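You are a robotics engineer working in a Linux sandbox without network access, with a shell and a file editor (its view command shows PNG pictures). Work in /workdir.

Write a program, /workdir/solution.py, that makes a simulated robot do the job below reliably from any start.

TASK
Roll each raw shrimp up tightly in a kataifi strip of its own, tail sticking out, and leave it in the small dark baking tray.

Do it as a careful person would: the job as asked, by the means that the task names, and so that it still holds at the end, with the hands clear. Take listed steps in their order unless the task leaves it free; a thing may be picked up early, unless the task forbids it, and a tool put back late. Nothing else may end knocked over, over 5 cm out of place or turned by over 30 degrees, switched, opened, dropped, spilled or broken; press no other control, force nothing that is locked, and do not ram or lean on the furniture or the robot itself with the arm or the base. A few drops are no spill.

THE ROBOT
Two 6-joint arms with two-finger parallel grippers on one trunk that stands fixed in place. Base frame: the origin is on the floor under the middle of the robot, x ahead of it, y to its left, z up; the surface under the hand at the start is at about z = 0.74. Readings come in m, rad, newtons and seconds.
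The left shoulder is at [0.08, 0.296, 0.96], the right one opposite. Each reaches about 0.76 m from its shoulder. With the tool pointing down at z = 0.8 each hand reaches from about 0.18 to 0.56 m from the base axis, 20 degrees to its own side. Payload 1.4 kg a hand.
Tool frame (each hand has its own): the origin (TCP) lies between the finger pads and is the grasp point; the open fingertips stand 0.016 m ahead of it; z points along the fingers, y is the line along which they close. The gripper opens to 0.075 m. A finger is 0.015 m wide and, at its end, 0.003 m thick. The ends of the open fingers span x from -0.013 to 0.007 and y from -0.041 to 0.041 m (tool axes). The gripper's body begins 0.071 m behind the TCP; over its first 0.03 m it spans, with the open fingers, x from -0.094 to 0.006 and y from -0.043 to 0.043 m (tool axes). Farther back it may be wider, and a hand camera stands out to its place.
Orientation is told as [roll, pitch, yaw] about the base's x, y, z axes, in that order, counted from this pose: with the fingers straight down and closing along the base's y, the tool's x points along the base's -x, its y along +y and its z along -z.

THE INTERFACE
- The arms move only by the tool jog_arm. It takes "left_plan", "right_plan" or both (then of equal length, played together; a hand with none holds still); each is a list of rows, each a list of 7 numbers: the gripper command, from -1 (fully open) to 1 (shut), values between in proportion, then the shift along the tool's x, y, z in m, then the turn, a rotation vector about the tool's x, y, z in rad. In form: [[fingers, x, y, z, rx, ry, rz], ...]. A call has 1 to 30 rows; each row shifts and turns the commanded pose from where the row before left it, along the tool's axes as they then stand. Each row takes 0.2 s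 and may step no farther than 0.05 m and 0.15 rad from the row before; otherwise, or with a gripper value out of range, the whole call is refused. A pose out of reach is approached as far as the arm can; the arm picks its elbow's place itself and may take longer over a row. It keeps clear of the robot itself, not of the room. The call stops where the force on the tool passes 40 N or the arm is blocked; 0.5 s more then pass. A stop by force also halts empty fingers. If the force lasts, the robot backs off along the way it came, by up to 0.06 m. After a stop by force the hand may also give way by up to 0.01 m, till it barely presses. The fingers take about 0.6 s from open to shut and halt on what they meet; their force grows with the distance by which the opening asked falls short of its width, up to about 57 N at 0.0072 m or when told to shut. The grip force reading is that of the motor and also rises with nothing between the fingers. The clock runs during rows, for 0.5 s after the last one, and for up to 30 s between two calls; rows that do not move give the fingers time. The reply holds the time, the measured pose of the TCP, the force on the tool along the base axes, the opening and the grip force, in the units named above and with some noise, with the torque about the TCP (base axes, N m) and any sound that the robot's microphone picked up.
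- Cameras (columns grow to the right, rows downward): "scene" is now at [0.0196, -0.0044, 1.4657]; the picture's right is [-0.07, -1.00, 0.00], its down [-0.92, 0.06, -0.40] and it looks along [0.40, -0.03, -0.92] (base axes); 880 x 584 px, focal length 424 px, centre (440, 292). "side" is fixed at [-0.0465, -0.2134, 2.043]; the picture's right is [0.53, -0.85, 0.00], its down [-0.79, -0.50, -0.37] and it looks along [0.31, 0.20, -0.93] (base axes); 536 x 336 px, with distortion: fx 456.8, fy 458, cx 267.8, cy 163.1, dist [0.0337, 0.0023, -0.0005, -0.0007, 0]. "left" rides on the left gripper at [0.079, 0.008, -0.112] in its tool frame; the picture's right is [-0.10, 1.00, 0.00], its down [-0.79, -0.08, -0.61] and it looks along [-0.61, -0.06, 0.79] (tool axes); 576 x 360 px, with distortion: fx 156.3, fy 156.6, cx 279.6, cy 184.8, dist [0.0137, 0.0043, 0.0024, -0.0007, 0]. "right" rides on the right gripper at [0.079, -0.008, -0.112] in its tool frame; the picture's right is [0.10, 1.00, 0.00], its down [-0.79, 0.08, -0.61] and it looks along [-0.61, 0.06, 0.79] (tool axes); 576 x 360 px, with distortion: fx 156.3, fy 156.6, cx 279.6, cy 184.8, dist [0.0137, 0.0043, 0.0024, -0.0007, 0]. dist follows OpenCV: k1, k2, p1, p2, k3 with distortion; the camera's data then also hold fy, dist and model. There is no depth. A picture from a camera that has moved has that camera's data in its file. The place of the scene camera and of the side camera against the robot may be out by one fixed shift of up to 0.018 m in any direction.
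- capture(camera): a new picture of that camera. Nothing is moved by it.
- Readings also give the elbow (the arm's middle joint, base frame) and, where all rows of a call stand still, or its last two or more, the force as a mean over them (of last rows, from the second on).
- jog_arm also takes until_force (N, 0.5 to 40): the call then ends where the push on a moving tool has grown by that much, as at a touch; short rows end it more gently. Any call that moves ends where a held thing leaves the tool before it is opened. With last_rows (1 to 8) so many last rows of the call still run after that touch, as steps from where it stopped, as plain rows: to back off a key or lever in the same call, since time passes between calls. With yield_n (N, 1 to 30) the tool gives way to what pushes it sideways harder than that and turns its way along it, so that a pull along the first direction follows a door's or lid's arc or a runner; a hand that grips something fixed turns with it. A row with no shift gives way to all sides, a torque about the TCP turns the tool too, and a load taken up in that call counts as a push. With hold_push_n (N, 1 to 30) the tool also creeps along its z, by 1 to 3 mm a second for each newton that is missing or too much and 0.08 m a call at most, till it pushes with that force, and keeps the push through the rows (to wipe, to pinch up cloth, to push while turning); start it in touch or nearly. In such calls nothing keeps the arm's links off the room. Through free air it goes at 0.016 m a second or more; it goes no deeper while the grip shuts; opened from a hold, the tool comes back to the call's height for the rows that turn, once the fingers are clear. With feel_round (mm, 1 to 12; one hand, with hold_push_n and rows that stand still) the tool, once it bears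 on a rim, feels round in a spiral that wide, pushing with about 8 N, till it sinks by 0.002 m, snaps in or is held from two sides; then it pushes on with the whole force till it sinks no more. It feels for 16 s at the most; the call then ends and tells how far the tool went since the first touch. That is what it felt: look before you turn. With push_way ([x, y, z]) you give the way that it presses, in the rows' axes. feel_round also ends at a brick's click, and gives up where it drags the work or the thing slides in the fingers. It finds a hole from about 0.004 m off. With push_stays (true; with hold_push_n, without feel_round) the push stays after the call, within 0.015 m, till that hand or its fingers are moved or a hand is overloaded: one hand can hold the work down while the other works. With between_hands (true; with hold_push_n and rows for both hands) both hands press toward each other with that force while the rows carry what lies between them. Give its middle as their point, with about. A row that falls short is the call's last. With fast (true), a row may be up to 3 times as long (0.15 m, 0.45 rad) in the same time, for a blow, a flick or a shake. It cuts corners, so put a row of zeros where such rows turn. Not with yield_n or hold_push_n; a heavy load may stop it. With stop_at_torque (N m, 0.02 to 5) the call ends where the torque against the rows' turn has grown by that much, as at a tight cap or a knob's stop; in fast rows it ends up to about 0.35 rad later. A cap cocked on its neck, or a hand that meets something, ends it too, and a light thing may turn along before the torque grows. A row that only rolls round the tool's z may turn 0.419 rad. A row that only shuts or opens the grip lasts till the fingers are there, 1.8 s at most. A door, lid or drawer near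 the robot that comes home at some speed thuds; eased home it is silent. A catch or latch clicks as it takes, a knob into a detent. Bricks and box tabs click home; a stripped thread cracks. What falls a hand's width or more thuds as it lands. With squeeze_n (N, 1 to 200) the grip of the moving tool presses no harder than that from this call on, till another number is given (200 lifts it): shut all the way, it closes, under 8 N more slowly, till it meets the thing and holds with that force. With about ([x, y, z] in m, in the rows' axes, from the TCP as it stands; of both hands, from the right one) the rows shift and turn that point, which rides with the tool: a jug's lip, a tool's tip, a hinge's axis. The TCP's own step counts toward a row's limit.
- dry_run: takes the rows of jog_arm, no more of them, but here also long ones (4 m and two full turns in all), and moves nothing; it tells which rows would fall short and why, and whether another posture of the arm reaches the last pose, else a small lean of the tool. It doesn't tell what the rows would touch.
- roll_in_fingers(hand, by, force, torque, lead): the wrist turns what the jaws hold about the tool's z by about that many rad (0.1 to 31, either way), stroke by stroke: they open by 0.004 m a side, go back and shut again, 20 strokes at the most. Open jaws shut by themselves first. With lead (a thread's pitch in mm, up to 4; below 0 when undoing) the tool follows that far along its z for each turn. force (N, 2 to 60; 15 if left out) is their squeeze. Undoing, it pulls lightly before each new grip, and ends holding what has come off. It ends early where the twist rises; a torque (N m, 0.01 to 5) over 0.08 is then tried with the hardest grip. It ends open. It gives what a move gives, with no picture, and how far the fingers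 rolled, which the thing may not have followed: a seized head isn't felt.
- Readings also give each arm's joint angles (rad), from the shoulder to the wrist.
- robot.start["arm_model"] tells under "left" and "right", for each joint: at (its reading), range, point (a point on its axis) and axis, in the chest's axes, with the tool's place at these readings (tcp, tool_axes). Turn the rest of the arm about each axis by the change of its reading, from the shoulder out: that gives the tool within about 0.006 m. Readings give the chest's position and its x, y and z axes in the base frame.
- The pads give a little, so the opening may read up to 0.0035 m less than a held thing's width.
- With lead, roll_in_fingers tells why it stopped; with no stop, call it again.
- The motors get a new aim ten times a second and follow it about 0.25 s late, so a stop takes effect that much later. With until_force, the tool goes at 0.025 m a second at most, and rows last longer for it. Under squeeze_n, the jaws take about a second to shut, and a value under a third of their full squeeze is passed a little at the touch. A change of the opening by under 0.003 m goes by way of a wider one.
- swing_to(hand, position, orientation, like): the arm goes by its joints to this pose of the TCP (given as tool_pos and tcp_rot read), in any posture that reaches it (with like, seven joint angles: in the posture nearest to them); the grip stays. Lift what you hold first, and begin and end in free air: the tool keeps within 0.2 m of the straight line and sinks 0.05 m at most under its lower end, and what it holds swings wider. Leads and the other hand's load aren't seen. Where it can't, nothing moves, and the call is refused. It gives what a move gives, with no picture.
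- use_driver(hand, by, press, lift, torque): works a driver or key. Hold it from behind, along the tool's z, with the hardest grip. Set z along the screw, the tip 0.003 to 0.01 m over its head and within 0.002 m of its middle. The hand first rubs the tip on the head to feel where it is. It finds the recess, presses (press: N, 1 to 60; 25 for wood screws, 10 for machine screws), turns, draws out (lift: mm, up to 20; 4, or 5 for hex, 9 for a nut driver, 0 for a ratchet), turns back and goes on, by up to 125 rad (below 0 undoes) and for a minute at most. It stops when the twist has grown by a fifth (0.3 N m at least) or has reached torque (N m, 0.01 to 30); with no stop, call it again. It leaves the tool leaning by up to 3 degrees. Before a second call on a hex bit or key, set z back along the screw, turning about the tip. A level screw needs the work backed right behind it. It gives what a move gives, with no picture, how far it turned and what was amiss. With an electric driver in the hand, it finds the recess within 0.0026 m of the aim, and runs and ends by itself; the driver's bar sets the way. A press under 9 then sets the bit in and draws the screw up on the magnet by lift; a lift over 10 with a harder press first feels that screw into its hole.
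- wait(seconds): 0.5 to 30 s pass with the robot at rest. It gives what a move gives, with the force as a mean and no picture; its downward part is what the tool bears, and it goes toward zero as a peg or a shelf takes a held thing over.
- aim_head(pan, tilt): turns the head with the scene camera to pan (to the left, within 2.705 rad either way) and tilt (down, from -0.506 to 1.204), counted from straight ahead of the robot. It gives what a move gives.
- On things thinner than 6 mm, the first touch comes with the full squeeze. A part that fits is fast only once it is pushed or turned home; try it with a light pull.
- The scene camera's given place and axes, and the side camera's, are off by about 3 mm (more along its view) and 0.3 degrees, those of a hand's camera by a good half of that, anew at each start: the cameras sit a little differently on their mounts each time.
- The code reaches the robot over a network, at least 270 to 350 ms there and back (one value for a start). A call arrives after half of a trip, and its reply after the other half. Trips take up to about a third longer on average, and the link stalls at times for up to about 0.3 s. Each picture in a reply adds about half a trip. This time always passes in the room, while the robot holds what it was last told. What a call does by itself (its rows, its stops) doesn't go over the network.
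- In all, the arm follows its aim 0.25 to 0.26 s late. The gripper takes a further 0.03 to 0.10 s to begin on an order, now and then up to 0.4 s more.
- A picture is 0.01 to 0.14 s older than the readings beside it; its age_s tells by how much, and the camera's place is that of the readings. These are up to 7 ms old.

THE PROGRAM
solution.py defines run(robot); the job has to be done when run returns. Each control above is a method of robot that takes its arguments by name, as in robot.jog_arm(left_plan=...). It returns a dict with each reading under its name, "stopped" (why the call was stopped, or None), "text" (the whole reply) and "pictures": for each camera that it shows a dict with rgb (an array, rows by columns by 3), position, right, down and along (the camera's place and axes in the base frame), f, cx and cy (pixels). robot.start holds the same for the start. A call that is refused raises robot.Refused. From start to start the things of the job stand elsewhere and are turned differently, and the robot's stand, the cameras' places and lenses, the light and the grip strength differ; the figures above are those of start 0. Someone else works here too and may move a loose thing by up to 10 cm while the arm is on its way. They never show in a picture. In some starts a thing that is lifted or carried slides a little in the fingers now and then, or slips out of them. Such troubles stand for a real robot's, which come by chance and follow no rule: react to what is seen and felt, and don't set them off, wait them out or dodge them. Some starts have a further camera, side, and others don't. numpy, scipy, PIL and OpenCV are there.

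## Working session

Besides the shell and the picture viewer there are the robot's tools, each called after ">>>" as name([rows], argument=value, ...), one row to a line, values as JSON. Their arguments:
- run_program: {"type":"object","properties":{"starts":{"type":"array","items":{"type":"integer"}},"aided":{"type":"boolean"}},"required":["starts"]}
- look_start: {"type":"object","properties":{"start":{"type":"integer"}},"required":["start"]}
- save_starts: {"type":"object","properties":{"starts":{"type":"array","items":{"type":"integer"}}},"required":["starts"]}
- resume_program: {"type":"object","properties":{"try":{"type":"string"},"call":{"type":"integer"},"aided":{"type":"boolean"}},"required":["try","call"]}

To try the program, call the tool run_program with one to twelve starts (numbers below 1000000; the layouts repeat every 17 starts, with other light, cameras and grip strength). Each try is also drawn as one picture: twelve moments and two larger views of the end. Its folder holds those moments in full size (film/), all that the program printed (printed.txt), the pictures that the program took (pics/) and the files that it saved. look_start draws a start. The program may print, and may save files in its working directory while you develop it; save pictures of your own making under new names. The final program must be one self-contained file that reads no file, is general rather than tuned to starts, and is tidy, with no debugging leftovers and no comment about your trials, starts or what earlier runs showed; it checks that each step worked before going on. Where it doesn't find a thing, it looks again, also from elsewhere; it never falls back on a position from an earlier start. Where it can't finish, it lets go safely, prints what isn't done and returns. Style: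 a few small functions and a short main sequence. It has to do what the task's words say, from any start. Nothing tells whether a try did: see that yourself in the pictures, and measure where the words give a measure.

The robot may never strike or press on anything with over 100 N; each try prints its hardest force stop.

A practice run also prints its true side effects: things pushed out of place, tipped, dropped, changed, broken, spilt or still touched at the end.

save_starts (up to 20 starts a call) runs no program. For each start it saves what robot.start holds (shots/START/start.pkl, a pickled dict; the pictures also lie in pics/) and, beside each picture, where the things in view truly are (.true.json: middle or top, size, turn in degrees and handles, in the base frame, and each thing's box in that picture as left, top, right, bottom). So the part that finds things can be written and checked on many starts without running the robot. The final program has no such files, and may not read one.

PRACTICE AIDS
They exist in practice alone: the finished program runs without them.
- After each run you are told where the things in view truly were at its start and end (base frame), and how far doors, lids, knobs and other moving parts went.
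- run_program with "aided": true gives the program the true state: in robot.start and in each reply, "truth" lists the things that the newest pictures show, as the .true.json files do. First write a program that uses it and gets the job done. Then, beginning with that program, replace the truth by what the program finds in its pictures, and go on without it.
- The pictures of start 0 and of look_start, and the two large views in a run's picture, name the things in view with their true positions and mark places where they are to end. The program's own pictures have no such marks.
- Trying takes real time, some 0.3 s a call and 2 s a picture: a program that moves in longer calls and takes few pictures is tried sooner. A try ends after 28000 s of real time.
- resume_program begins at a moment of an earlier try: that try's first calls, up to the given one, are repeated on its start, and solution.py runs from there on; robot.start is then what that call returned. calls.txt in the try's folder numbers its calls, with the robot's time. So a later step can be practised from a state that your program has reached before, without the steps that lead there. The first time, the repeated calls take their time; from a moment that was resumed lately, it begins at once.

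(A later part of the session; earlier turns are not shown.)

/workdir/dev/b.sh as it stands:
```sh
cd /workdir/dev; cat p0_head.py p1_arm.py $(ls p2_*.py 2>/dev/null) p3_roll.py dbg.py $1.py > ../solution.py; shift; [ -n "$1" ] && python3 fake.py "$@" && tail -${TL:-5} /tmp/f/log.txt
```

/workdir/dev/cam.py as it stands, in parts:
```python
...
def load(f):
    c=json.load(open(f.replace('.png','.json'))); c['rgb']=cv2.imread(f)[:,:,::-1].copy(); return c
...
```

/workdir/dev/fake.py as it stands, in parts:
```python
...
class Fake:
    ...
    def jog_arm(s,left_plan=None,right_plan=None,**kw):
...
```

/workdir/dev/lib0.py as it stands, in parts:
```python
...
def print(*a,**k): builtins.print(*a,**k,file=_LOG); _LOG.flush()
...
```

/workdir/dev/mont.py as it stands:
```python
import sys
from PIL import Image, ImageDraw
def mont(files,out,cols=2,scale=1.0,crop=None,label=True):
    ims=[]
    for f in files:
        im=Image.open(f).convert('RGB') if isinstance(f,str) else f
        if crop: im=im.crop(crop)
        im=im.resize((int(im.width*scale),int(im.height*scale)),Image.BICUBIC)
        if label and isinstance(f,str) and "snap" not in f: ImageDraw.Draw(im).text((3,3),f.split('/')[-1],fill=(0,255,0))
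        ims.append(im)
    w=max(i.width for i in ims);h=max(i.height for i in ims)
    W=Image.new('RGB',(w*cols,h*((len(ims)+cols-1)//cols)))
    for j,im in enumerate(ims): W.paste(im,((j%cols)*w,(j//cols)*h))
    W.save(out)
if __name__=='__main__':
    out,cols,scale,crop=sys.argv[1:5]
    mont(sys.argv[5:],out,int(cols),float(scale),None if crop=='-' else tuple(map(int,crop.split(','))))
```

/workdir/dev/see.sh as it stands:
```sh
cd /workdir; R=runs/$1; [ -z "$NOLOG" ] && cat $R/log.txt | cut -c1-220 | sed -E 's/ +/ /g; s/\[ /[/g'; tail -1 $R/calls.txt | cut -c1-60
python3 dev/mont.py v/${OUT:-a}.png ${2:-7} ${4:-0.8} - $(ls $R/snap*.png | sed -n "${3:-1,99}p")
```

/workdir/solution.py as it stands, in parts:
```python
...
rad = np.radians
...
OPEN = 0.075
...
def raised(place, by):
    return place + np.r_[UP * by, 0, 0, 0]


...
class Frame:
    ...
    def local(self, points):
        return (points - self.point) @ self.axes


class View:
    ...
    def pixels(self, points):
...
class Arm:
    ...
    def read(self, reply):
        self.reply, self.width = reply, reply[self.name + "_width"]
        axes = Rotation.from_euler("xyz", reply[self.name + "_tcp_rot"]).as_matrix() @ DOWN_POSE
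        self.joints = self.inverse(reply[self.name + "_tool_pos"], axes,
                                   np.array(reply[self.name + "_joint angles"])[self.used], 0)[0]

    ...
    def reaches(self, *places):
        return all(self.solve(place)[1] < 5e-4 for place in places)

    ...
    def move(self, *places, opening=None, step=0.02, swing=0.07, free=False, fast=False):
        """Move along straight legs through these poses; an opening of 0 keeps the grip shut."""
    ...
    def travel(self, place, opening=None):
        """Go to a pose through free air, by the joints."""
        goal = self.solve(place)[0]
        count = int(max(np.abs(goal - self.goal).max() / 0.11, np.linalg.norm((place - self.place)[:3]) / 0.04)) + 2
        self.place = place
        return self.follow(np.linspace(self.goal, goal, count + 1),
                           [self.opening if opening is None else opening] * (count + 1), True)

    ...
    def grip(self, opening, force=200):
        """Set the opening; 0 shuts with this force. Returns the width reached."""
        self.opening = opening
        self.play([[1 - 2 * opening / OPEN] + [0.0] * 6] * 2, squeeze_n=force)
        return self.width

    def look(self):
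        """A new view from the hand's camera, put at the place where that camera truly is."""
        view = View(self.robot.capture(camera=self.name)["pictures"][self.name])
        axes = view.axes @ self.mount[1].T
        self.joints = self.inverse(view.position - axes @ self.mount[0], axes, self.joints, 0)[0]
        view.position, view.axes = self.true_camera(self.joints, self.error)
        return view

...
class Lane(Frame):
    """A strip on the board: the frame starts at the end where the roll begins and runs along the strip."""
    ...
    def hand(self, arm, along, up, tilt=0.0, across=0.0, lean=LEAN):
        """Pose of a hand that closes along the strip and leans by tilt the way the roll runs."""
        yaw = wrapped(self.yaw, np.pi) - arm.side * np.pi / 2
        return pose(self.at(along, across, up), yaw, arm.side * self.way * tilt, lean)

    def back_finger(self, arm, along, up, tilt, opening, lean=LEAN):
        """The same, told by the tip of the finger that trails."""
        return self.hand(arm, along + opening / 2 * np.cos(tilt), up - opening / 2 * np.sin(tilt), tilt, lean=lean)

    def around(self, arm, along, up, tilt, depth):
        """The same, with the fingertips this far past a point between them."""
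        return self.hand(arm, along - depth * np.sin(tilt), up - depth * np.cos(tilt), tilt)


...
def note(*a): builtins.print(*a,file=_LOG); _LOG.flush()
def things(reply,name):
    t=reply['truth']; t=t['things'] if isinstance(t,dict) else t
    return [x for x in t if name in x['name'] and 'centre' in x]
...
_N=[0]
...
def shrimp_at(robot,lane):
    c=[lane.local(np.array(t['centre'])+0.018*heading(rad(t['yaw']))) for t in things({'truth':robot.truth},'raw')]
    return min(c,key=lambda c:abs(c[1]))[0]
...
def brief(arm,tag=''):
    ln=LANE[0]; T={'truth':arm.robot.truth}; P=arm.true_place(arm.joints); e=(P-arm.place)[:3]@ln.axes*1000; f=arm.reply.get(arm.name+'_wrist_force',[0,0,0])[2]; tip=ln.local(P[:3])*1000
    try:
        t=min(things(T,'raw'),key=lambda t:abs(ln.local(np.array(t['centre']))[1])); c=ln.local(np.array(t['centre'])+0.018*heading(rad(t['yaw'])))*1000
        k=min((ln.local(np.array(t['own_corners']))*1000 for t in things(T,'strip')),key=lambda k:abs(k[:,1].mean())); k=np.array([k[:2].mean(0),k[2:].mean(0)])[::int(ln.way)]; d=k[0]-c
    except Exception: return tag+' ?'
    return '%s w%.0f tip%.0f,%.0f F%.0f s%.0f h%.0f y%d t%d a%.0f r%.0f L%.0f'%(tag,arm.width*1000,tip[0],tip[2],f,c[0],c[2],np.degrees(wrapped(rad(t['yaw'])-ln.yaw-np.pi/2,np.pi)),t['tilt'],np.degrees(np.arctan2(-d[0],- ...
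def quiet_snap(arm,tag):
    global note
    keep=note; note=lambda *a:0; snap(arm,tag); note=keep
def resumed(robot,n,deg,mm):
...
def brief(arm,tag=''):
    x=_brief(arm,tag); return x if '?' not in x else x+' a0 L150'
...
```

```bash
cd /workdir; cat dev/fake.py | head -50; cat runs/015_start12/log.txt | cut -c1-200; sed -n 36,46p runs/015_start12/calls.txt | cut -c1-150; cat shots/12/pics/000_scene.true.json | python3 -c "
import json,sys
d=json.load(sys.stdin)
for t in d['things']: print(t)
" | cut -c1-600
```

```text
"""kinematic stand-in for the robot: catches slips of the pen before a real run"""
import pickle,sys,json,glob,os,numpy as np
from scipy.spatial.transform import Rotation as Rot
sys.path.insert(0,'/workdir/dev'); from lib0 import Kin,rot,rv,rpy_of
class Fake:
    class Refused(Exception): pass
    def __init__(s,n):
        s.start=pickle.load(open(f'/workdir/shots/{n}/start.pkl','rb')); T={}
        for f in glob.glob(f'/workdir/shots/{n}/pics/*.true.json'):
            for t in json.load(open(f))['things']: T[(t['name'],tuple(t.get('centre',t.get('top'))))]=t
        s.start['truth']=list(T.values()); s.st=dict(s.start); s.t=0
        s.K={h:Kin(s.start['arm_model'][h],np.array(s.start['chest position'])) for h in('left','right')}
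        s.c={h:(np.array(s.start[h+'_tool_pos']),rot(s.start[h+'_tcp_rot'])) for h in s.K}
    def jog_arm(s,left_plan=None,right_plan=None,**kw):
        for h,pl in(('left',left_plan),('right',right_plan)):
            if pl is None: continue
            assert 1<=len(pl)<=30; p,R=s.c[h]; q=s.st[h+'_joint angles']
            for r in pl:
                assert -1<=r[0]<=1 and np.linalg.norm(r[1:4])<=(0.15 if kw.get("fast") else 0.05) and np.linalg.norm(r[4:])<=0.15,r
                p=p+R@r[1:4]; R=R@rv(r[4:]); q,e=s.K[h].ik(p,R,q)
                if e>1e-3: print('UNREACH',h,p,e)
            s.c[h]=p,R; s.st.update({h+'_joint angles':list(q),h+'_tool_pos':list(p),h+'_tcp_rot':list(rpy_of(R)),h+'_width':max(0.02 if r[0]==1 else 0,(1-r[0])/2*0.075)}); s.t+=0.2*len(pl)+0.8
        s.st['time_s']=s.t; s.st['text']=''; return dict(s.st)
    def capture(s,camera):
        c=dict(s.start['pictures'][camera])
        if camera in s.c:
            p0,R0=np.array(s.start[camera+'_tool_pos']),rot(s.start[camera+'_tcp_rot']); p,R=s.c[camera]; Q=R@R0.T
            c['position']=p+Q@(c['position']-p0)
            for k in('right','down','along'): c[k]=Q@c[k]
        return {'pictures':{camera:c},'truth':s.start['truth'],'text':'','stopped':None}
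    def aim_head(s,**k): return dict(s.st)
    def wait(s,**k): return dict(s.st)
if __name__=='__main__':
    os.makedirs('/tmp/f',exist_ok=True); os.chdir('/tmp/f')
    for n in sys.argv[1:]:
        g={}; exec(open('/workdir/solution.py').read(),g); r=Fake(int(n)); g['run'](r); print(n,'time',r.t)
/workdir/runs/015_start12 ['log.txt', '.link', 'solution.py', 'printed.txt', 'pics'] True
cal left [186, 108, 152, 155] [-0.5 -0.2  0.1 -2.1 -0.1  0.7] [-2.9  3.9 -0.8] touch 3.9 F 14
variant 12 -30 35 -1 0.3 3 65
pick 0 0 10
1 laid t55 w34.3 e [ 0.9 -0.6 -0.1] F [ 3 -1 -2]  shr [65  4 13] y4 t1 ends [ 0  0 -1] [231   0   1]
2 raised t65 w24.4 e [ 1.1 -1.6 -0.7] F [0 0 0]  shr [65  4 13] y4 t1 ends [ 6  2 17] [231   0   1]
3 shut t69 w3.4 e [ 1.2  0.1 -0.1] F [-1  0  3]  shr [65  4 13] y4 t1 ends [ 4  4 16] [231   0   1]
f w12 e0,0 F-2 s65 h13 t1 a270 r24 L166
-29..29 g w25 e1,-1 F0 s64 h13 t0 a288 r18 L166 | t w25 e3,-1 F0 s76 h17 t46 a349 r14 L155 | o w39 e1,-1 F0 s67 h13 t3 a305 r14 L163
-29..29 g w25 e2,-1 F1 s68 h13 t3 a308 r13 L162 | t w25 e3,-1 F1 s78 h17 t51 a9 r14 L150 | o w39 e5,-2 F1 s75 h15 t38 a352 r13 L152
-29..29 g w25 e3,1 F0 s78 h15 t47 a1 r13 L150 | t w25 e3,0 F2 s88 h16 t94 a67 r13 L133 | o w39 e13,-6 F0 s75 h15 t47 a11 r13 L147
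-29..29 g w24 e4,1 F2 s79 h16 t55 a19 r13 L143 | t w25 e3,0 F0 s86 h16 t102 a81 r12 L130 | o w39 e12,-4 F1 s68 h15 t47 a12 r12 L147
-29..29 g w24 e2,0 F1 s72 h15 t51 a17 r13 L143 | t w25 e3,1 F2 s80 h16 t98 a80 r11 L129 | o w39 e5,-1 F0 s64 h15 t48 a15 r12 L145
-29..29 g w24 e4,3 F2 s69 h16 t56 a18 r12 L140 | t w24 e2,2 F1 s74 h16 t103 a85 r12 L127 | o w39 e0,2 F0 s57 h15 t47 a14 r12 L144
-29..32 g w24 e1,1 F2 s59 h15 t49 a13 r12 L142 | t w25 e2,1 F0 s67 h16 t98 a81 r10 L129 | o w39 e14,-5 F1 s53 h15 t49 a18 r12 L143
36 69.3 s jog_arm
37 69.6 s capture
38 76.7 s jog_arm
39 79.6 s jog_arm
40 80.8 s jog_arm
41 82.9 s jog_arm
42 83.2 s capture
43 86.5 s jog_arm
44 88.5 s jog_arm
45 90.8 s jog_arm
46 93.2 s jog_arm
{'name': 'small dark baking tray', 'top': [0.44, -0.185, 0.744], 'size': [0.156, 0.196], 'yaw': -90.0}
{'name': 'buttered kataifi strip', 'centre': [0.413, 0.173, 0.763], 'corners': [[0.528, 0.155, 0.763], [0.529, 0.191, 0.763], [0.298, 0.193, 0.761], [0.297, 0.153, 0.761]], 'top_z': 0.763, 'own_corners': [[0.298, 0.193, 0.761], [0.297, 0.153, 0.761], [0.528, 0.155, 0.763], [0.529, 0.191, 0.763]], 'lies_open': 1.0, 'box': [366, 242, 400, 336]}
{'name': 'buttered kataifi strip', 'centre': [0.412, 0.043, 0.763], 'corners': [[0.525, 0.023, 0.763], [0.528, 0.062, 0.763], [0.296, 0.063, 0.761], [0.298, 0.026, 0.761]], 'top_z': 0.763, 'own_corners': [[0.296, 0.063, 0.761], [0.298, 0.026, 0.761], [0.525, 0.023, 0.763], [0.528, 0.062, 0.763]], 'lies_open': 1.0, 'box': [429, 265, 453, 342]}
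{'name': 'straightened raw shrimp', 'centre': [0.524, 0.391, 0.75], 'size': [0.095, 0.023, 0.02], 'yaw': -124.0, 'tilt': 0, 'foot_top_z': [0.74, 0.76], 'box': [304, 245, 318, 254]}
{'name': 'straightened raw shrimp', 'centre': [0.39, 0.378, 0.755], 'size': [0.095, 0.023, 0.02], 'yaw': -96.0, 'tilt': 0, 'foot_top_z': [0.745, 0.765], 'box': [270, 283, 312, 297]}
{'name': 'blue shrimp dish', 'centre': [0.356, 0.381, 0.746], 'size': [0.15, 0.17, 0.012], 'yaw': -92.0, 'tilt': 0, 'foot_top_z': [0.74, 0.752], 'box': [242, 268, 328, 343]}
{'name': 'pastry board', 'centre': [0.443, 0.108, 0.751], 'size': [0.3, 0.26, 0.022], 'yaw': -91.0, 'tilt': 0, 'foot_top_z': [0.74, 0.762], 'box': [337, 226, 482, 339]}
{'name': 'small dark baking tray', 'centre': [0.44, -0.185, 0.747], 'size': [0.17, 0.21, 0.014], 'yaw': -90.0, 'tilt': 0, 'foot_top_z': [0.74, 0.754], 'box': [507, 248, 593, 339]}
{'name': 'recipe leaflet', 'centre': [0.704, 0.091, 0.873], 'size': [0.42, 0.193, 0.265], 'yaw': -90.0, 'tilt': 0, 'foot_top_z': [0.74, 1.005], 'box': [334, 79, 540, 226]}
```

View /workdir/start0/pics/000_scene.png

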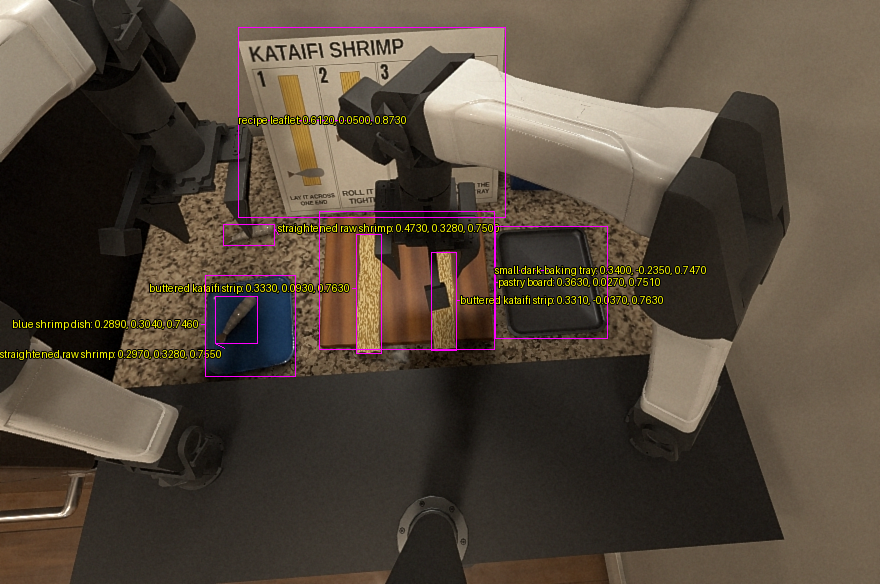

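```bash
cd /workdir; cat > dev/e16.py <<'EOF'
def far_end(a,lane):
    k=min((lane.local(np.array(t['own_corners'])) for t in things({'truth':a.robot.truth},'strip')),key=lambda k:abs(k[:,1].mean())); k=np.array([k[:2].mean(0),k[2:].mean(0)])[::int(lane.way)]; return k[1]
def side(a,lane,tag):
    s=shrimp_at(a.robot,lane)
    for lean in (35,30,25,20):
        q=lane.hand(a,s,0.04,0,across=-a.side*lane.way*0.03,lean=rad(lean))
        if a.reaches(q): break
    a.move(raised(a.place,0.02)); a.move(q,opening=0.07,free=True); v=a.look(); _N[0]+=1
    c=v.pixels(lane.at(s,0,0.013)).round().astype(int); im=cv2.resize(v.rgb[c[1]-45:c[1]+35,c[0]-47:c[0]+47],(280,240),interpolation=cv2.INTER_CUBIC).clip(0,255).astype(np.uint8)
    cv2.putText(im,'%d %s'%(_N[0],tag),(3,14),0,0.5,(0,255,0)); cv2.imwrite('snap%03d.png'%_N[0],im[...,::-1]); note(brief(a,tag))
def pinch_far(a,lane):
    e=far_end(a,lane); back=Lane(lane.at(*e),lane.yaw+np.pi); opening,lean=0.02,rad(5)
    for tilt in rad(np.arange(-5,30,2)):
        if a.reaches(back.back_finger(a,-0.007,0.03,tilt,opening,lean)): break
    a.travel(back.back_finger(a,-0.007,0.03,tilt,opening,lean),opening); low=opening*max(0,np.sin(tilt))
    a.move(back.back_finger(a,-0.007,0.008+low,tilt,opening,lean),free=True); a.move(back.back_finger(a,-0.007,low,tilt,opening,lean),step=0.003)
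    ws=np.linspace(opening,0,8); a.move(*[back.back_finger(a,0.013-w,low*w/opening,tilt,w,lean) for w in ws],opening=ws); a.grip(0)
    note('far end',(e*1000).round(),'tilt',np.degrees(tilt).round(),brief(a)); return e[0]-0.011,-tilt
def carry(a,lane,at,tilt,s,r,sag):
    Lf=at-s; pts=[]
    for ln in np.linspace(0.02,Lf,8): pts.append((Lf-ln+sag*np.arcsinh(ln/sag),np.hypot(ln,sag)-sag+0.003))
    pts.append((r,Lf-r*np.pi/2+r))
    for th in rad([100,115,135,160,185,205,220,230]):
        s0=sag*np.tan(np.pi-th); s1=s0+Lf-r*th
        p=(r*np.sin(th)-sag*(np.arcsinh(s1/sag)-np.arcsinh(s0/sag)),r-r*np.cos(th)+np.hypot(sag,s1)-np.hypot(sag,s0))
        if p[1]<0.028: break
        pts.append(p)
    path=[]
    for i,(x,z) in enumerate(pts):
        t=np.interp(i,[0,8,len(pts)],[tilt,rad(-5),rad(-10)])
        while t>rad(-40) and not a.reaches(lane.hand(a,s+x,z,t)): t-=rad(3)
        path.append(lane.hand(a,s+x,z,t))
    for lo,hi in ((0,5),(5,9),(9,11),(11,13),(13,99)):
        if path[lo:hi]: a.move(*path[lo:hi],step=0.008); note(brief(a,' c%d'%lo)); quiet_snap(a,'c%d'%lo)
    a.grip(0.014); a.move(raised(a.place,0.02)+np.r_[lane.axes@[-0.01,0,0],0,0,0],step=0.008)
def relay(a,lane,r,hang,to,t0=0,t1=0):
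    s=shrimp_at(a.robot,lane); q=lane.around(a,s,r,t0,0.003); a.move(lane.around(a,s,r,t0,-0.035),opening=2*r+0.02,free=True); a.move(q,step=0.006); a.grip(0,4); note(brief(a,'pinched')); quiet_snap(a,'pinched')
    up=lane.around(a,to+hang*1.2,r+hang,rad(-10),0.003); a.move(raised(q,0.02),up,step=0.012); quiet_snap(a,'hang'); note(brief(a,'hang'))
    q=lane.around(a,to,r+0.001,t1,0.003); a.move(lane.around(a,to+0.02,r+0.008,t1,0.003),q,step=0.006); note(brief(a,'down')); a.grip(a.width+0.008); a.move(lane.around(a,to,r,t1,-0.03),step=0.006)
def main(robot):
    a,lane=resumed(robot,12,[-0.5,-0.2,0.1,-2.1,-0.1,0.7],[-2.9,3.9,-0.8]); side(a,lane,'folded')
    for k,r in enumerate((0.0135,0.0155)):
        robot.jog_arm(left_plan=[[1-2*0.036/OPEN]+[0.]*6],squeeze_n=200); a.opening=0.036
        for _ in range(3):
            at,tilt=pinch_far(a,lane)
            if a.width>0.0008: break
            a.grip(0.02); a.move(raised(a.place,0.03))
        s=shrimp_at(robot,lane); carry(a,lane,at,tilt,s,r,0.025); side(a,lane,'over')
        relay(a,lane,r+0.001,max(0.025,at+0.011-s-1.5*np.pi*r),0.06); side(a,lane,'relaid')
EOF
sh dev/b.sh e16; python3 -c "import ast;ast.parse(open('solution.py').read())"
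```

```text
(no output)
```

>>> resume_program(try="015_start12", call=42, aided=true)

```text
start 12: the program ran to its end; ended at 226 s after 74 calls; force stops 0; side effects: none; picture: runs/024_start12/film.png
truly, at the start (base frame, m): small dark baking tray top [0.44, -0.185, 0.744], turned -90.0 degrees; buttered kataifi strip middle [0.413, 0.173, 0.763], its own corners [[0.298, 0.193, 0.761], [0.297, 0.153, 0.761], [0.528, 0.155, 0.763], [0.529, 0.191, 0.763]], 100% lying open; buttered kataifi strip middle [0.412, 0.043, 0.763], its own corners [[0.296, 0.063, 0.761], [0.298, 0.026, 0.761], [0.525, 0.023, 0.763], [0.528, 0.062, 0.763]], 100% lying open; straightened raw shrimp middle [0.524, 0.391, 0.75], turned -124.0 degrees; straightened raw shrimp middle [0.39, 0.378, 0.755], turned -96.0 degrees; blue shrimp dish middle [0.356, 0.381, 0.746], turned -92.0 degrees; pastry board middle [0.443, 0.108, 0.751], turned -91.0 degrees; small dark baking tray middle [0.44, -0.185, 0.747], turned -90.0 degrees; recipe leaflet middle [0.704, 0.091, 0.873], turned -90.0 degrees
truly, at the end (base frame, m): small dark baking tray top [0.44, -0.185, 0.744], turned -90.0 degrees; buttered kataifi strip middle [0.367, 0.174, 0.775], its own corners [[0.364, 0.184, 0.795], [0.349, 0.148, 0.796], [0.413, 0.163, 0.763], [0.413, 0.193, 0.766]], 41% lying open; buttered kataifi strip middle [0.412, 0.043, 0.763], its own corners [[0.296, 0.063, 0.761], [0.298, 0.026, 0.761], [0.525, 0.023, 0.763], [0.528, 0.062, 0.763]], 100% lying open; straightened raw shrimp middle [0.524, 0.391, 0.75], turned -124.0 degrees; straightened raw shrimp middle [0.358, 0.189, 0.776], turned -81.0 degrees; pastry board middle [0.443, 0.108, 0.751], turned -91.0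 degrees; blue shrimp dish middle [0.356, 0.381, 0.746], turned -92.0 degrees; small dark baking tray middle [0.44, -0.185, 0.747], turned -90.0 degrees; recipe leaflet middle [0.704, 0.091, 0.873], turned -90.0 degrees
```

```bash
cd /workdir; sh dev/see.sh 024_start12 7 1,99 0.8
```

```text
resumed [0.2975 0.173 0.761 ] [0.2 0.5 -0.1 -0.3 -0. 0.5] w12 tip69,60 F-0 s65 h13 y4 t1 a270 r24 L166
folded w70 tip67,38 F1 s65 h13 y4 t1 a270 r24 L166
far end [231. 0. 1.] tilt -5.0 w1 tip223,4 F1 s65 h13 y4 t1 a270 r24 L165
 c0 w1 tip175,77 F-0 s65 h13 y4 t1 a270 r24 L116
 c5 w1 tip80,148 F1 s64 h13 y3 t1 a258 r23 L20
 c9 w1 tip48,143 F0 s64 h13 y3 t1 a255 r21 L-11
 c11 w1 tip21,129 F-0 s64 h13 y2 t0 a259 r22 L-39
 c13 w0 tip-14,60 F1 s64 h13 y0 t0 a255 r21 L-78
over w70 tip68,40 F1 s64 h13 y0 t0 a255 r22 L-87
pinched w30 tip65,10 F2 s64 h12 y0 t1 a244 r18 L-79
hang w30 tip184,113 F-0 s180 h114 y0 t7 a234 r19 L-13
down w30 tip64,13 F-1 s64 h15 y0 t0 a248 r18 L58
relaid w70 tip67,39 F2 s64 h15 y2 t2 a251 r22 L57
far end [121. 5. 7.] tilt -5.0 w4 tip111,2 F6 s70 h15 y15 t2 a255 r23 L48
 c0 w4 tip104,18 F-1 s71 h15 y13 t2 a251 r23 L40
 c5 w4 tip85,31 F-1 s64 h15 y13 t23 a217 r21 L28
 c9 w4 tip82,30 F-0 s63 h15 y13 t27 a214 r20 L27
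 c11 w4 tip81,30 F-1 s62 h15 y13 t29 a214 r20 L27
 c13 w4 tip70,45 F-1 s51 h14 y13 t74 a165 r20 L27
over w70 tip53,40 F1 s51 h14 y13 t74 a165 r20 L65
pinched w27 tip52,13 F-0 s51 h14 y9 t72 a164 r21 L64
hang w27 tip94,38 F-2 s91 h37 y6 t79 a153 r21 L25
down w27 tip60,14 F-1 s61 h14 y9 t72 a162 r22 L54
relaid w70 tip67,40 F2 s63 h14 y9 t67 a168 r20 L52
116 225.9 s capture
```

View /workdir/v/a.png

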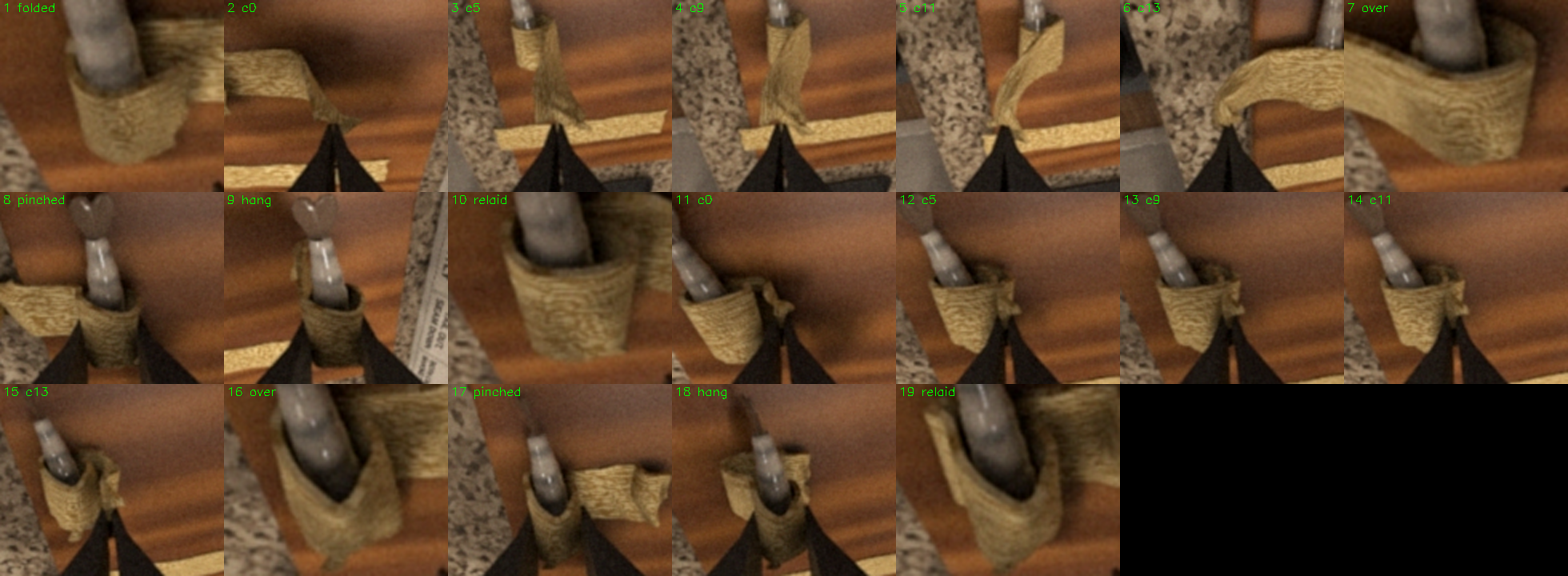

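```bash
cd /workdir; sed -n '1,/^def pinch_far/p' dev/e16.py | sed '$d' >> dev/dbg.py; python3 - <<'EOF'
s=open('/workdir/dev/e16.py').read(); open('/workdir/dev/e16.py','w').write(s[s.index('def pinch_far'):])
EOF
cat > dev/e17.py <<'EOF'
def main(robot):
    a,lane=resumed(robot,12,[-0.5,-0.2,0.1,-2.1,-0.1,0.7],[-2.9,3.9,-0.8]); side(a,lane,'tucked')
    robot.jog_arm(left_plan=[[1-2*0.036/OPEN]+[0.]*6],squeeze_n=200); a.opening=0.036
    s=shrimp_at(robot,lane); tilt=rad(-12); w=0.036; ac=0.031
    def at(x,z): 
        p=lane.back_finger(a,x,z,tilt,w); p[:3]+=lane.axes[:,1]*ac; return p
    a.move(at(s-0.018,0.04),free=True); a.move(at(s-0.018,0.012),free=True); a.move(at(s-0.018,0.006),step=0.003); quiet_snap(a,'ready')
    for x in np.arange(s-0.008,0.225,0.014):
        a.move(at(x,0.006),step=0.003); note(brief(a,'x%.0f'%(x*1000))); quiet_snap(a,'push')
EOF
sh dev/b.sh e17; grep -h -E "^-?[0-9]+\.\.|folded" runs/022_*/log.txt | cut -c1-160 | head -30
```

```text
folded w12 tip9,21 F0 s66 h13 y3 t0 a74 r68 L165
-29..35 w19 tip63,15 F2 s63 h15 y0 t66 a73 r65 L167 | open w39 tip92,31 F0 s58 h13 y-1 t49 a73 r60 L172
folded w12 tip88,44 F-1 s65 h13 y0 t49 a274 r19 L166
-29..29 w24 tip73,14 F2 s77 h15 y3 t103 a346 r13 L154 | open w39 tip86,39 F1 s64 h13 y-3 t48 a288 r17 L167
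-29..29 w24 tip71,16 F3 s76 h16 y2 t104 a346 r12 L152 | open w39 tip82,40 F1 s68 h13 y0 t49 a298 r16 L161
-29..29 w24 tip74,15 F2 s79 h17 y2 t101 a348 r13 L148 | open w39 tip90,39 F0 s69 h13 y-2 t49 a294 r15 L159
-29..29 w25 tip75,15 F2 s81 h17 y0 t98 a337 r15 L146 | open w38 tip90,37 F0 s70 h13 y-2 t50 a296 r16 L157
folded w12 tip106,38 F0 s76 h13 y1 t1 a283 r33 L156
-29..26 w25 tip82,15 F1 s84 h16 y1 t45 a295 r23 L144 | open w39 tip99,39 F0 s76 h13 y0 t8 a284 r32 L151
-29..26 w25 tip83,16 F2 s84 h17 y0 t53 a302 r22 L138 | open w39 tip101,39 F2 s74 h12 y0 t2 a281 r32 L149
-29..26 w25 tip80,16 F3 s82 h17 y0 t46 a302 r22 L136 | open w38 tip96,40 F0 s74 h13 y-2 t3 a282 r31 L144
-29..26 w24 tip80,16 F1 s82 h17 y0 t47 a301 r21 L132 | open w39 tip93,39 F-0 s72 h13 y-2 t6 a278 r27 L142
folded w12 tip68,24 F2 s66 h12 y6 t3 a76 r68 L164
-29..35 w20 tip70,14 F1 s69 h14 y1 t65 a75 r71 L161 | open w39 tip94,34 F0 s65 h13 y0 t49 a75 r66 L166
folded w12 tip95,44 F-1 s81 h13 y9 t49 a248 r32 L149
-29..26 w26 tip88,15 F3 s91 h20 y6 t66 a331 r19 L141 | open w40 tip99,40 F1 s92 h13 y3 t47 a297 r16 L139
-29..26 w23 tip98,16 F3 s100 h16 y4 t98 a327 r15 L133 | open w39 tip120,39 F0 s93 h13 y3 t75 a303 r14 L139
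-29..26 w24 tip98,16 F2 s101 h17 y0 t102 a335 r15 L132 | open w39 tip121,37 F0 s90 h13 y3 t49 a287 r17 L143
-29..26 w27 tip96,15 F2 s102 h19 y2 t102 a347 r15 L131 | open w41 tip117,38 F-0 s91 h13 y5 t41 a293 r18 L142
folded w12 tip87,46 F-0 s65 h13 y0 t1 a266 r22 L165
-29..26 w25 tip73,13 F2 s74 h16 y0 t43 a331 r16 L156 | open w39 tip80,38 F-1 s68 h13 y0 t0 a294 r16 L162
-29..26 w25 tip76,15 F2 s77 h17 y0 t45 a348 r14 L148 | open w39 tip87,41 F0 s66 h13 y0 t3 a293 r15 L159
-29..26 w24 tip73,14 F1 s74 h16 y0 t41 a354 r14 L148 | open w38 tip85,40 F1 s63 h13 y0 t16 a295 r13 L159
-29..26 w24 tip69,15 F2 s70 h17 y0 t28 a350 r14 L149 | open w40 tip79,40 F-1 s63 h14 y3 t18 a304 r14 L156
folded w12 tip93,42 F-3 s69 h13 y2 t9 a257 r32 L161
-29..29 w25 tip75,14 F3 s77 h18 y0 t51 a335 r17 L151 | open w39 tip92,37 F0 s73 h13 y-3 t1 a299 r19 L155
-29..29 w25 tip79,15 F3 s81 h17 y0 t44 a343 r16 L146 | open w39 tip100,36 F1 s77 h12 y-3 t2 a297 r17 L150
-29..29 w25 tip82,15 F1 s84 h16 y0 t45 a347 r14 L139 | open w39 tip107,35 F0 s74 h12 y0 t2 a303 r17 L149
-29..29 w24 tip80,16 F3 s81 h19 y0 t46 a342 r18 L138 | open w40 tip101,37 F0 s70 h13 y-4 t7 a298 r19 L148
folded w12 tip82,47 F-1 s61 h12 y9 t2 a217 r27 L170
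```

>>> resume_program(try="015_start12", call=62, aided=true)

```text
start 12: the program ran to its end; ended at 182 s after 37 calls; force stops 0; side effects: none; picture: runs/025_start12/film.png
truly, at the start (base frame, m): small dark baking tray top [0.44, -0.185, 0.744], turned -90.0 degrees; buttered kataifi strip middle [0.413, 0.173, 0.763], its own corners [[0.298, 0.193, 0.761], [0.297, 0.153, 0.761], [0.528, 0.155, 0.763], [0.529, 0.191, 0.763]], 100% lying open; buttered kataifi strip middle [0.412, 0.043, 0.763], its own corners [[0.296, 0.063, 0.761], [0.298, 0.026, 0.761], [0.525, 0.023, 0.763], [0.528, 0.062, 0.763]], 100% lying open; straightened raw shrimp middle [0.524, 0.391, 0.75], turned -124.0 degrees; straightened raw shrimp middle [0.39, 0.378, 0.755], turned -96.0 degrees; blue shrimp dish middle [0.356, 0.381, 0.746], turned -92.0 degrees; pastry board middle [0.443, 0.108, 0.751], turned -91.0 degrees; small dark baking tray middle [0.44, -0.185, 0.747], turned -90.0 degrees; recipe leaflet middle [0.704, 0.091, 0.873], turned -90.0 degrees
truly, at the end (base frame, m): small dark baking tray top [0.44, -0.185, 0.744], turned -90.0 degrees; buttered kataifi strip middle [0.44, 0.163, 0.77], its own corners [[0.421, 0.166, 0.784], [0.397, 0.134, 0.792], [0.526, 0.155, 0.763], [0.526, 0.19, 0.763]], 67% lying open; buttered kataifi strip middle [0.412, 0.043, 0.763], its own corners [[0.296, 0.063, 0.761], [0.298, 0.026, 0.761], [0.525, 0.023, 0.763], [0.528, 0.062, 0.763]], 100% lying open; straightened raw shrimp middle [0.524, 0.391, 0.75], turned -124.0 degrees; straightened raw shrimp middle [0.425, 0.161, 0.775], turned -132.0 degrees; pastry board middle [0.443, 0.108, 0.751], turned -91.0 degrees; recipe leaflet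 middle [0.704, 0.091, 0.873], turned -90.0 degrees; blue shrimp dish middle [0.356, 0.381, 0.746], turned -92.0 degrees; small dark baking tray middle [0.44, -0.185, 0.747], turned -90.0 degrees
```

```bash
cd /workdir; sh dev/see.sh 025_start12 7 1,99 0.8
```

```text
resumed [0.2975 0.173 0.761 ] [0.2 0.2 -0.5 -0. 0.2 0.5] w39 tip69,59 F2 s75 h15 y2 t38 a352 r13 L152
tucked w70 tip79,39 F2 s75 h15 y2 t38 a352 r13 L152
x67 w36 tip84,10 F1 s77 h14 y0 t43 a359 r12 L151
x81 w36 tip95,10 F2 s84 h14 y-8 t62 a38 r11 L144
x95 w36 tip101,8 F3 s86 h13 y-22 t62 a49 r13 L142
x109 w36 tip110,8 F6 s89 h13 y-29 t77 a63 r15 L139
x123 w36 tip119,7 F9 s94 h13 y-33 t90 a82 r15 L135
x137 w36 tip155,11 F1 s114 h12 y-34 t163 a152 r16 L114
x151 w36 tip169,10 F1 s115 h13 y-44 t173 a165 r14 L114
x165 w36 tip182,9 F2 s116 h13 y-53 t170 a174 r15 L112
x179 w36 tip196,10 F2 s115 h13 y-42 t178 a163 r14 L113
x193 w36 tip210,10 F0 s115 h13 y-42 t178 a163 r14 L113
x207 w36 tip224,9 F1 s115 h13 y-42 t178 a163 r14 L113
x221 w36 tip238,9 F2 s115 h13 y-42 t178 a163 r14 L113
99 181.3 s capture
```

View /workdir/v/a.png

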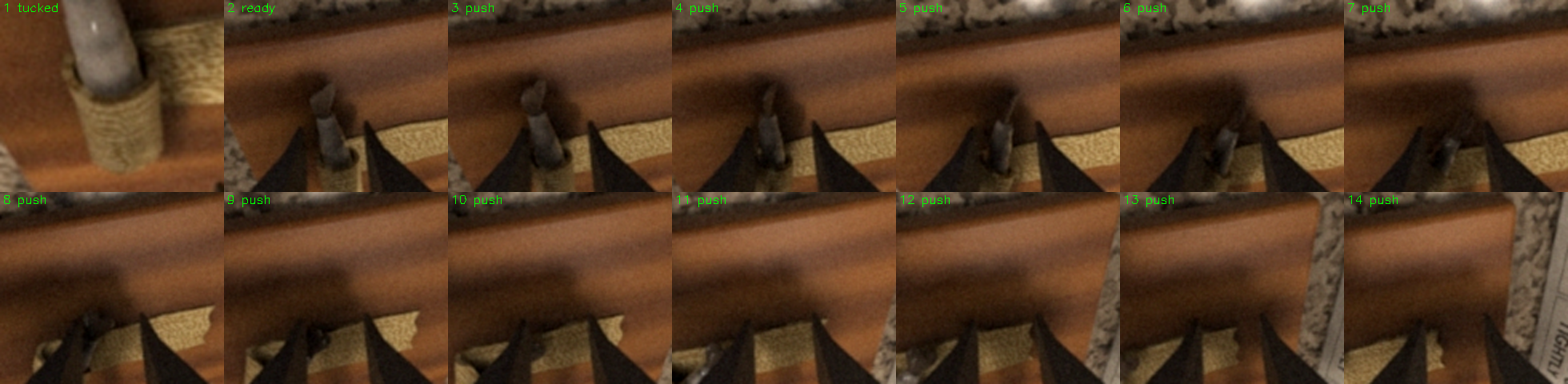

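```bash
cd /workdir; cat > dev/e18.py <<'EOF'
def unlimit(a): a.robot.jog_arm(**{a.name+'_plan':[[1-2*a.opening/OPEN]+[0.]*6]},squeeze_n=200)
def pinch_far(a,lane):
    e=far_end(a,lane); back=Lane(lane.at(*e),lane.yaw+np.pi); opening,lean=0.02,rad(5)
    for tilt in rad(np.arange(-5,30,2)):
        if a.reaches(back.back_finger(a,-0.007,0.03,tilt,opening,lean)): break
    a.travel(back.back_finger(a,-0.007,0.03,tilt,opening,lean),opening); low=opening*max(0,np.sin(tilt))
    a.move(back.back_finger(a,-0.007,0.008+low,tilt,opening,lean),free=True); a.move(back.back_finger(a,-0.007,low,tilt,opening,lean),step=0.003); quiet_snap(a,'on end')
    ws=np.linspace(opening,0,8); a.move(*[back.back_finger(a,0.013-w,low*w/opening,tilt,w,lean) for w in ws],opening=ws); a.grip(0)
    note('far end',(e*1000).round(),'tilt',np.degrees(tilt).round(),brief(a)); return e[0]-0.011,-tilt
def carry(a,lane,at,tilt,s,r,sag):
    Lf=at-s; pts=[]
    for ln in np.linspace(0.02,Lf,8): pts.append((Lf-ln+sag*np.arcsinh(ln/sag),np.hypot(ln,sag)-sag+0.003))
    if Lf>0.11:
        pts.append((r,Lf-r*np.pi/2+r))
        for th in rad([100,115,135,160,185,205,220,230]):
            s0=sag*np.tan(np.pi-th); s1=s0+Lf-r*th
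            p=(r*np.sin(th)-sag*(np.arcsinh(s1/sag)-np.arcsinh(s0/sag)),r-r*np.cos(th)+np.hypot(sag,s1)-np.hypot(sag,s0))
            if p[1]<0.028: break
            pts.append(p)
    else:
        for th in rad(np.arange(70,260,15)):
            f=Lf-r*th
            if f<0.004: break
            pts.append((r*np.sin(th)+f*np.cos(th),r-r*np.cos(th)+f*np.sin(th)))
        pts+=[(-r-0.005,max(0.012,min(pts[-1][1]-0.004,r-(Lf-1.5*np.pi*r)-0.002)))]
    path=[]
    for i,(x,z) in enumerate(pts):
        t=np.interp(i,[0,8,len(pts)],[tilt,rad(-5),rad(-20)])
        while t>rad(-40) and not a.reaches(lane.hand(a,s+x,z,t)): t-=rad(3)
        path.append(lane.hand(a,s+x,z,t))
    for lo,hi in ((0,9),(9,13),(13,17),(17,99)):
        if path[lo:hi]: a.move(*path[lo:hi],step=0.008); note(brief(a,' c%d'%lo)); quiet_snap(a,'c%d'%lo)
    P=lane.local(a.place[:3]); a.move(lane.hand(a,P[0]-0.005,P[2],t),opening=0.01); a.grip(0.01); a.move(lane.hand(a,P[0]-0.02,P[2]+0.03,t),step=0.008)
def wipe_pinch(a,lane,half,tilt=0.0,low=0.005):
    s=shrimp_at(a.robot,lane); w=2*half+0.022
    a.move(lane.back_finger(a,s-half-0.002,0.05,tilt,w),opening=w,free=True); a.move(lane.back_finger(a,s-half-0.002,low,tilt,w),step=0.004); note(brief(a,'wiped')); quiet_snap(a,'wiped')
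    ws=np.linspace(w,2*half+0.004,5); a.move(*[lane.back_finger(a,s-half-0.002,low,tilt,v) for v in ws],opening=ws); a.grip(0,4); note(brief(a,'pinched')); quiet_snap(a,'pinched'); return s
def relay(a,lane,r,hang,to,depth,t1=0):
    up=lane.around(a,to+hang*1.2,r+hang,rad(-10),depth); a.move(raised(a.place,0.02),up,step=0.012); quiet_snap(a,'hang')
    q=lane.around(a,to,r+0.001,t1,depth); a.move(lane.around(a,to+0.02,r+0.008,t1,depth),q,step=0.006); note(brief(a,'down')); a.grip(a.width+0.008); a.move(lane.around(a,to,r,t1,-0.03),step=0.006); unlimit(a)
def snug(a,lane):
    w=0.025; s=shrimp_at(a.robot,lane); t0,t1=rad(-20),rad(10); h=w/2+0.0005
    gap=0.016; sd=np.r_[lane.axes@[np.cos(t0),0,-np.sin(t0)],0,0,0]*(gap/2-0.004)
    p0=lane.around(a,s,h,t0,-0.001); a.move(lane.around(a,s,h,t0,-0.028)+sd,opening=w+gap,free=True,swing=0.1); a.move(p0+sd,step=0.007); a.move(p0,opening=w+0.008,step=0.001)
    w=a.grip(0,4); ds=0.3*w/2*(t1-t0)
    a.move(*[lane.around(a,s+u*ds,h+0.002*min(1,3*np.sin(np.pi*u)),t0+u*(t1-t0),-0.001) for u in np.linspace(0,1,10)[1:]]); s+=ds
    w=max(0.025,a.width); note(brief(a,'snug')); a.grip(w+0.007); a.move(lane.around(a,s,h,t1,-0.03),step=0.006,opening=w+0.014); unlimit(a)
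def get_end(a,lane):
    for _ in range(3):
        at,tilt=pinch_far(a,lane)
        if a.width>0.0004: break
        a.grip(0.02); a.move(raised(a.place,0.03))
    return at,tilt
def main(robot):
    a,lane=resumed(robot,12,[-0.5,-0.2,0.1,-2.1,-0.1,0.7],[-2.9,3.9,-0.8]); snug(a,lane); side(a,lane,'snug')
    at,tilt=get_end(a,lane); s=shrimp_at(robot,lane); carry(a,lane,at,tilt,s,0.0135,0.035); side(a,lane,'over')
    wipe_pinch(a,lane,0.0155); relay(a,lane,0.0145,0.10,0.06,0.008); side(a,lane,'relaid')
    at,tilt=get_end(a,lane); s=shrimp_at(robot,lane); carry(a,lane,at,tilt,s,0.016,0.012); side(a,lane,'over2')
    wipe_pinch(a,lane,0.0175); relay(a,lane,0.016,0.02,0.06,0.010); side(a,lane,'end')
EOF
sh dev/b.sh e18
```

```text
(no output)
```

>>> resume_program(try="015_start12", call=42, aided=true)

```text
start 12: the program ran to its end; ended at 247 s after 83 calls; force stops 0; side effects: none; picture: runs/026_start12/film.png
truly, at the start (base frame, m): small dark baking tray top [0.44, -0.185, 0.744], turned -90.0 degrees; buttered kataifi strip middle [0.413, 0.173, 0.763], its own corners [[0.298, 0.193, 0.761], [0.297, 0.153, 0.761], [0.528, 0.155, 0.763], [0.529, 0.191, 0.763]], 100% lying open; buttered kataifi strip middle [0.412, 0.043, 0.763], its own corners [[0.296, 0.063, 0.761], [0.298, 0.026, 0.761], [0.525, 0.023, 0.763], [0.528, 0.062, 0.763]], 100% lying open; straightened raw shrimp middle [0.524, 0.391, 0.75], turned -124.0 degrees; straightened raw shrimp middle [0.39, 0.378, 0.755], turned -96.0 degrees; blue shrimp dish middle [0.356, 0.381, 0.746], turned -92.0 degrees; pastry board middle [0.443, 0.108, 0.751], turned -91.0 degrees; small dark baking tray middle [0.44, -0.185, 0.747], turned -90.0 degrees; recipe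 leaflet middle [0.704, 0.091, 0.873], turned -90.0 degrees
truly, at the end (base frame, m): small dark baking tray top [0.44, -0.185, 0.744], turned -90.0 degrees; buttered kataifi strip middle [0.358, 0.17, 0.78], its own corners [[0.362, 0.182, 0.789], [0.356, 0.143, 0.794], [0.347, 0.152, 0.798], [0.337, 0.182, 0.801]], 23% lying open; buttered kataifi strip middle [0.411, 0.043, 0.763], its own corners [[0.296, 0.063, 0.761], [0.298, 0.026, 0.761], [0.525, 0.023, 0.763], [0.528, 0.062, 0.763]], 100% lying open; straightened raw shrimp middle [0.524, 0.391, 0.75], turned -124.0 degrees; straightened raw shrimp middle [0.356, 0.188, 0.776], turned -87.0 degrees; pastry board middle [0.443, 0.108, 0.751], turned -91.0 degrees; blue shrimp dish middle [0.356, 0.381, 0.746], turned -92.0 degrees; small dark baking tray middle [0.44, -0.185, 0.747], turned -90.0 degrees; recipe leaflet middle [0.704, 0.091, 0.873], turned -90.0 degrees
```

```bash
cd /workdir; sh dev/see.sh 026_start12 7 1,99 0.8
```

```text
resumed [0.2975 0.173 0.761 ] [0.3 0.5 -0. -0.4 0.1 0.5] w12 tip69,60 F-0 s65 h13 y4 t1 a270 r24 L166
snug w25 tip69,13 F1 s71 h16 y2 t24 a324 r15 L159
snug w70 tip68,39 F-2 s65 h13 y2 t0 a293 r17 L165
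far end [231. 0. 1.] tilt -5.0 w1 tip222,3 F5 s65 h13 y2 t0 a293 r17 L164
 c0 w1 tip80,146 F1 s65 h13 y2 t1 a290 r16 L17
 c9 w1 tip12,123 F1 s65 h13 y2 t1 a287 r16 L-49
 c13 w1 tip-28,36 F2 s65 h13 y2 t1 a285 r15 L-88
over w70 tip65,40 F0 s65 h13 y2 t1 a289 r16 L-97
wiped w53 tip73,5 F2 s63 h13 y2 t7 a274 r15 L-93
pinched w29 tip66,5 F0 s67 h13 y4 t6 a270 r14 L-90
down w29 tip62,9 F-1 s63 h16 y4 t6 a266 r14 L71
relaid w70 tip66,39 F1 s64 h15 y3 t3 a268 r15 L70
far end [134. 0. 2.] tilt -5.0 w3 tip125,2 F4 s80 h16 y12 t37 a304 r15 L51
 c0 w3 tip103,33 F-0 s70 h15 y11 t3 a274 r16 L39
 c9 w3 tip89,31 F-2 s70 h15 y11 t3 a279 r15 L25
 c13 w3 tip71,33 F2 s62 h14 y6 t19 a250 r16 L15
over2 w70 tip51,39 F1 s49 h14 y4 t66 a196 r16 L-4
wiped w56 tip57,5 F1 s49 h14 y4 t66 a196 r16 L-4
pinched w29 tip51,5 F-0 s52 h14 y4 t63 a201 r15 L-10
down w28 tip63,7 F-0 s63 h16 y4 t61 a200 r15 L-10
end w70 tip61,39 F2 s59 h14 y3 t74 a188 r16 L-15
125 246.7 s capture
```

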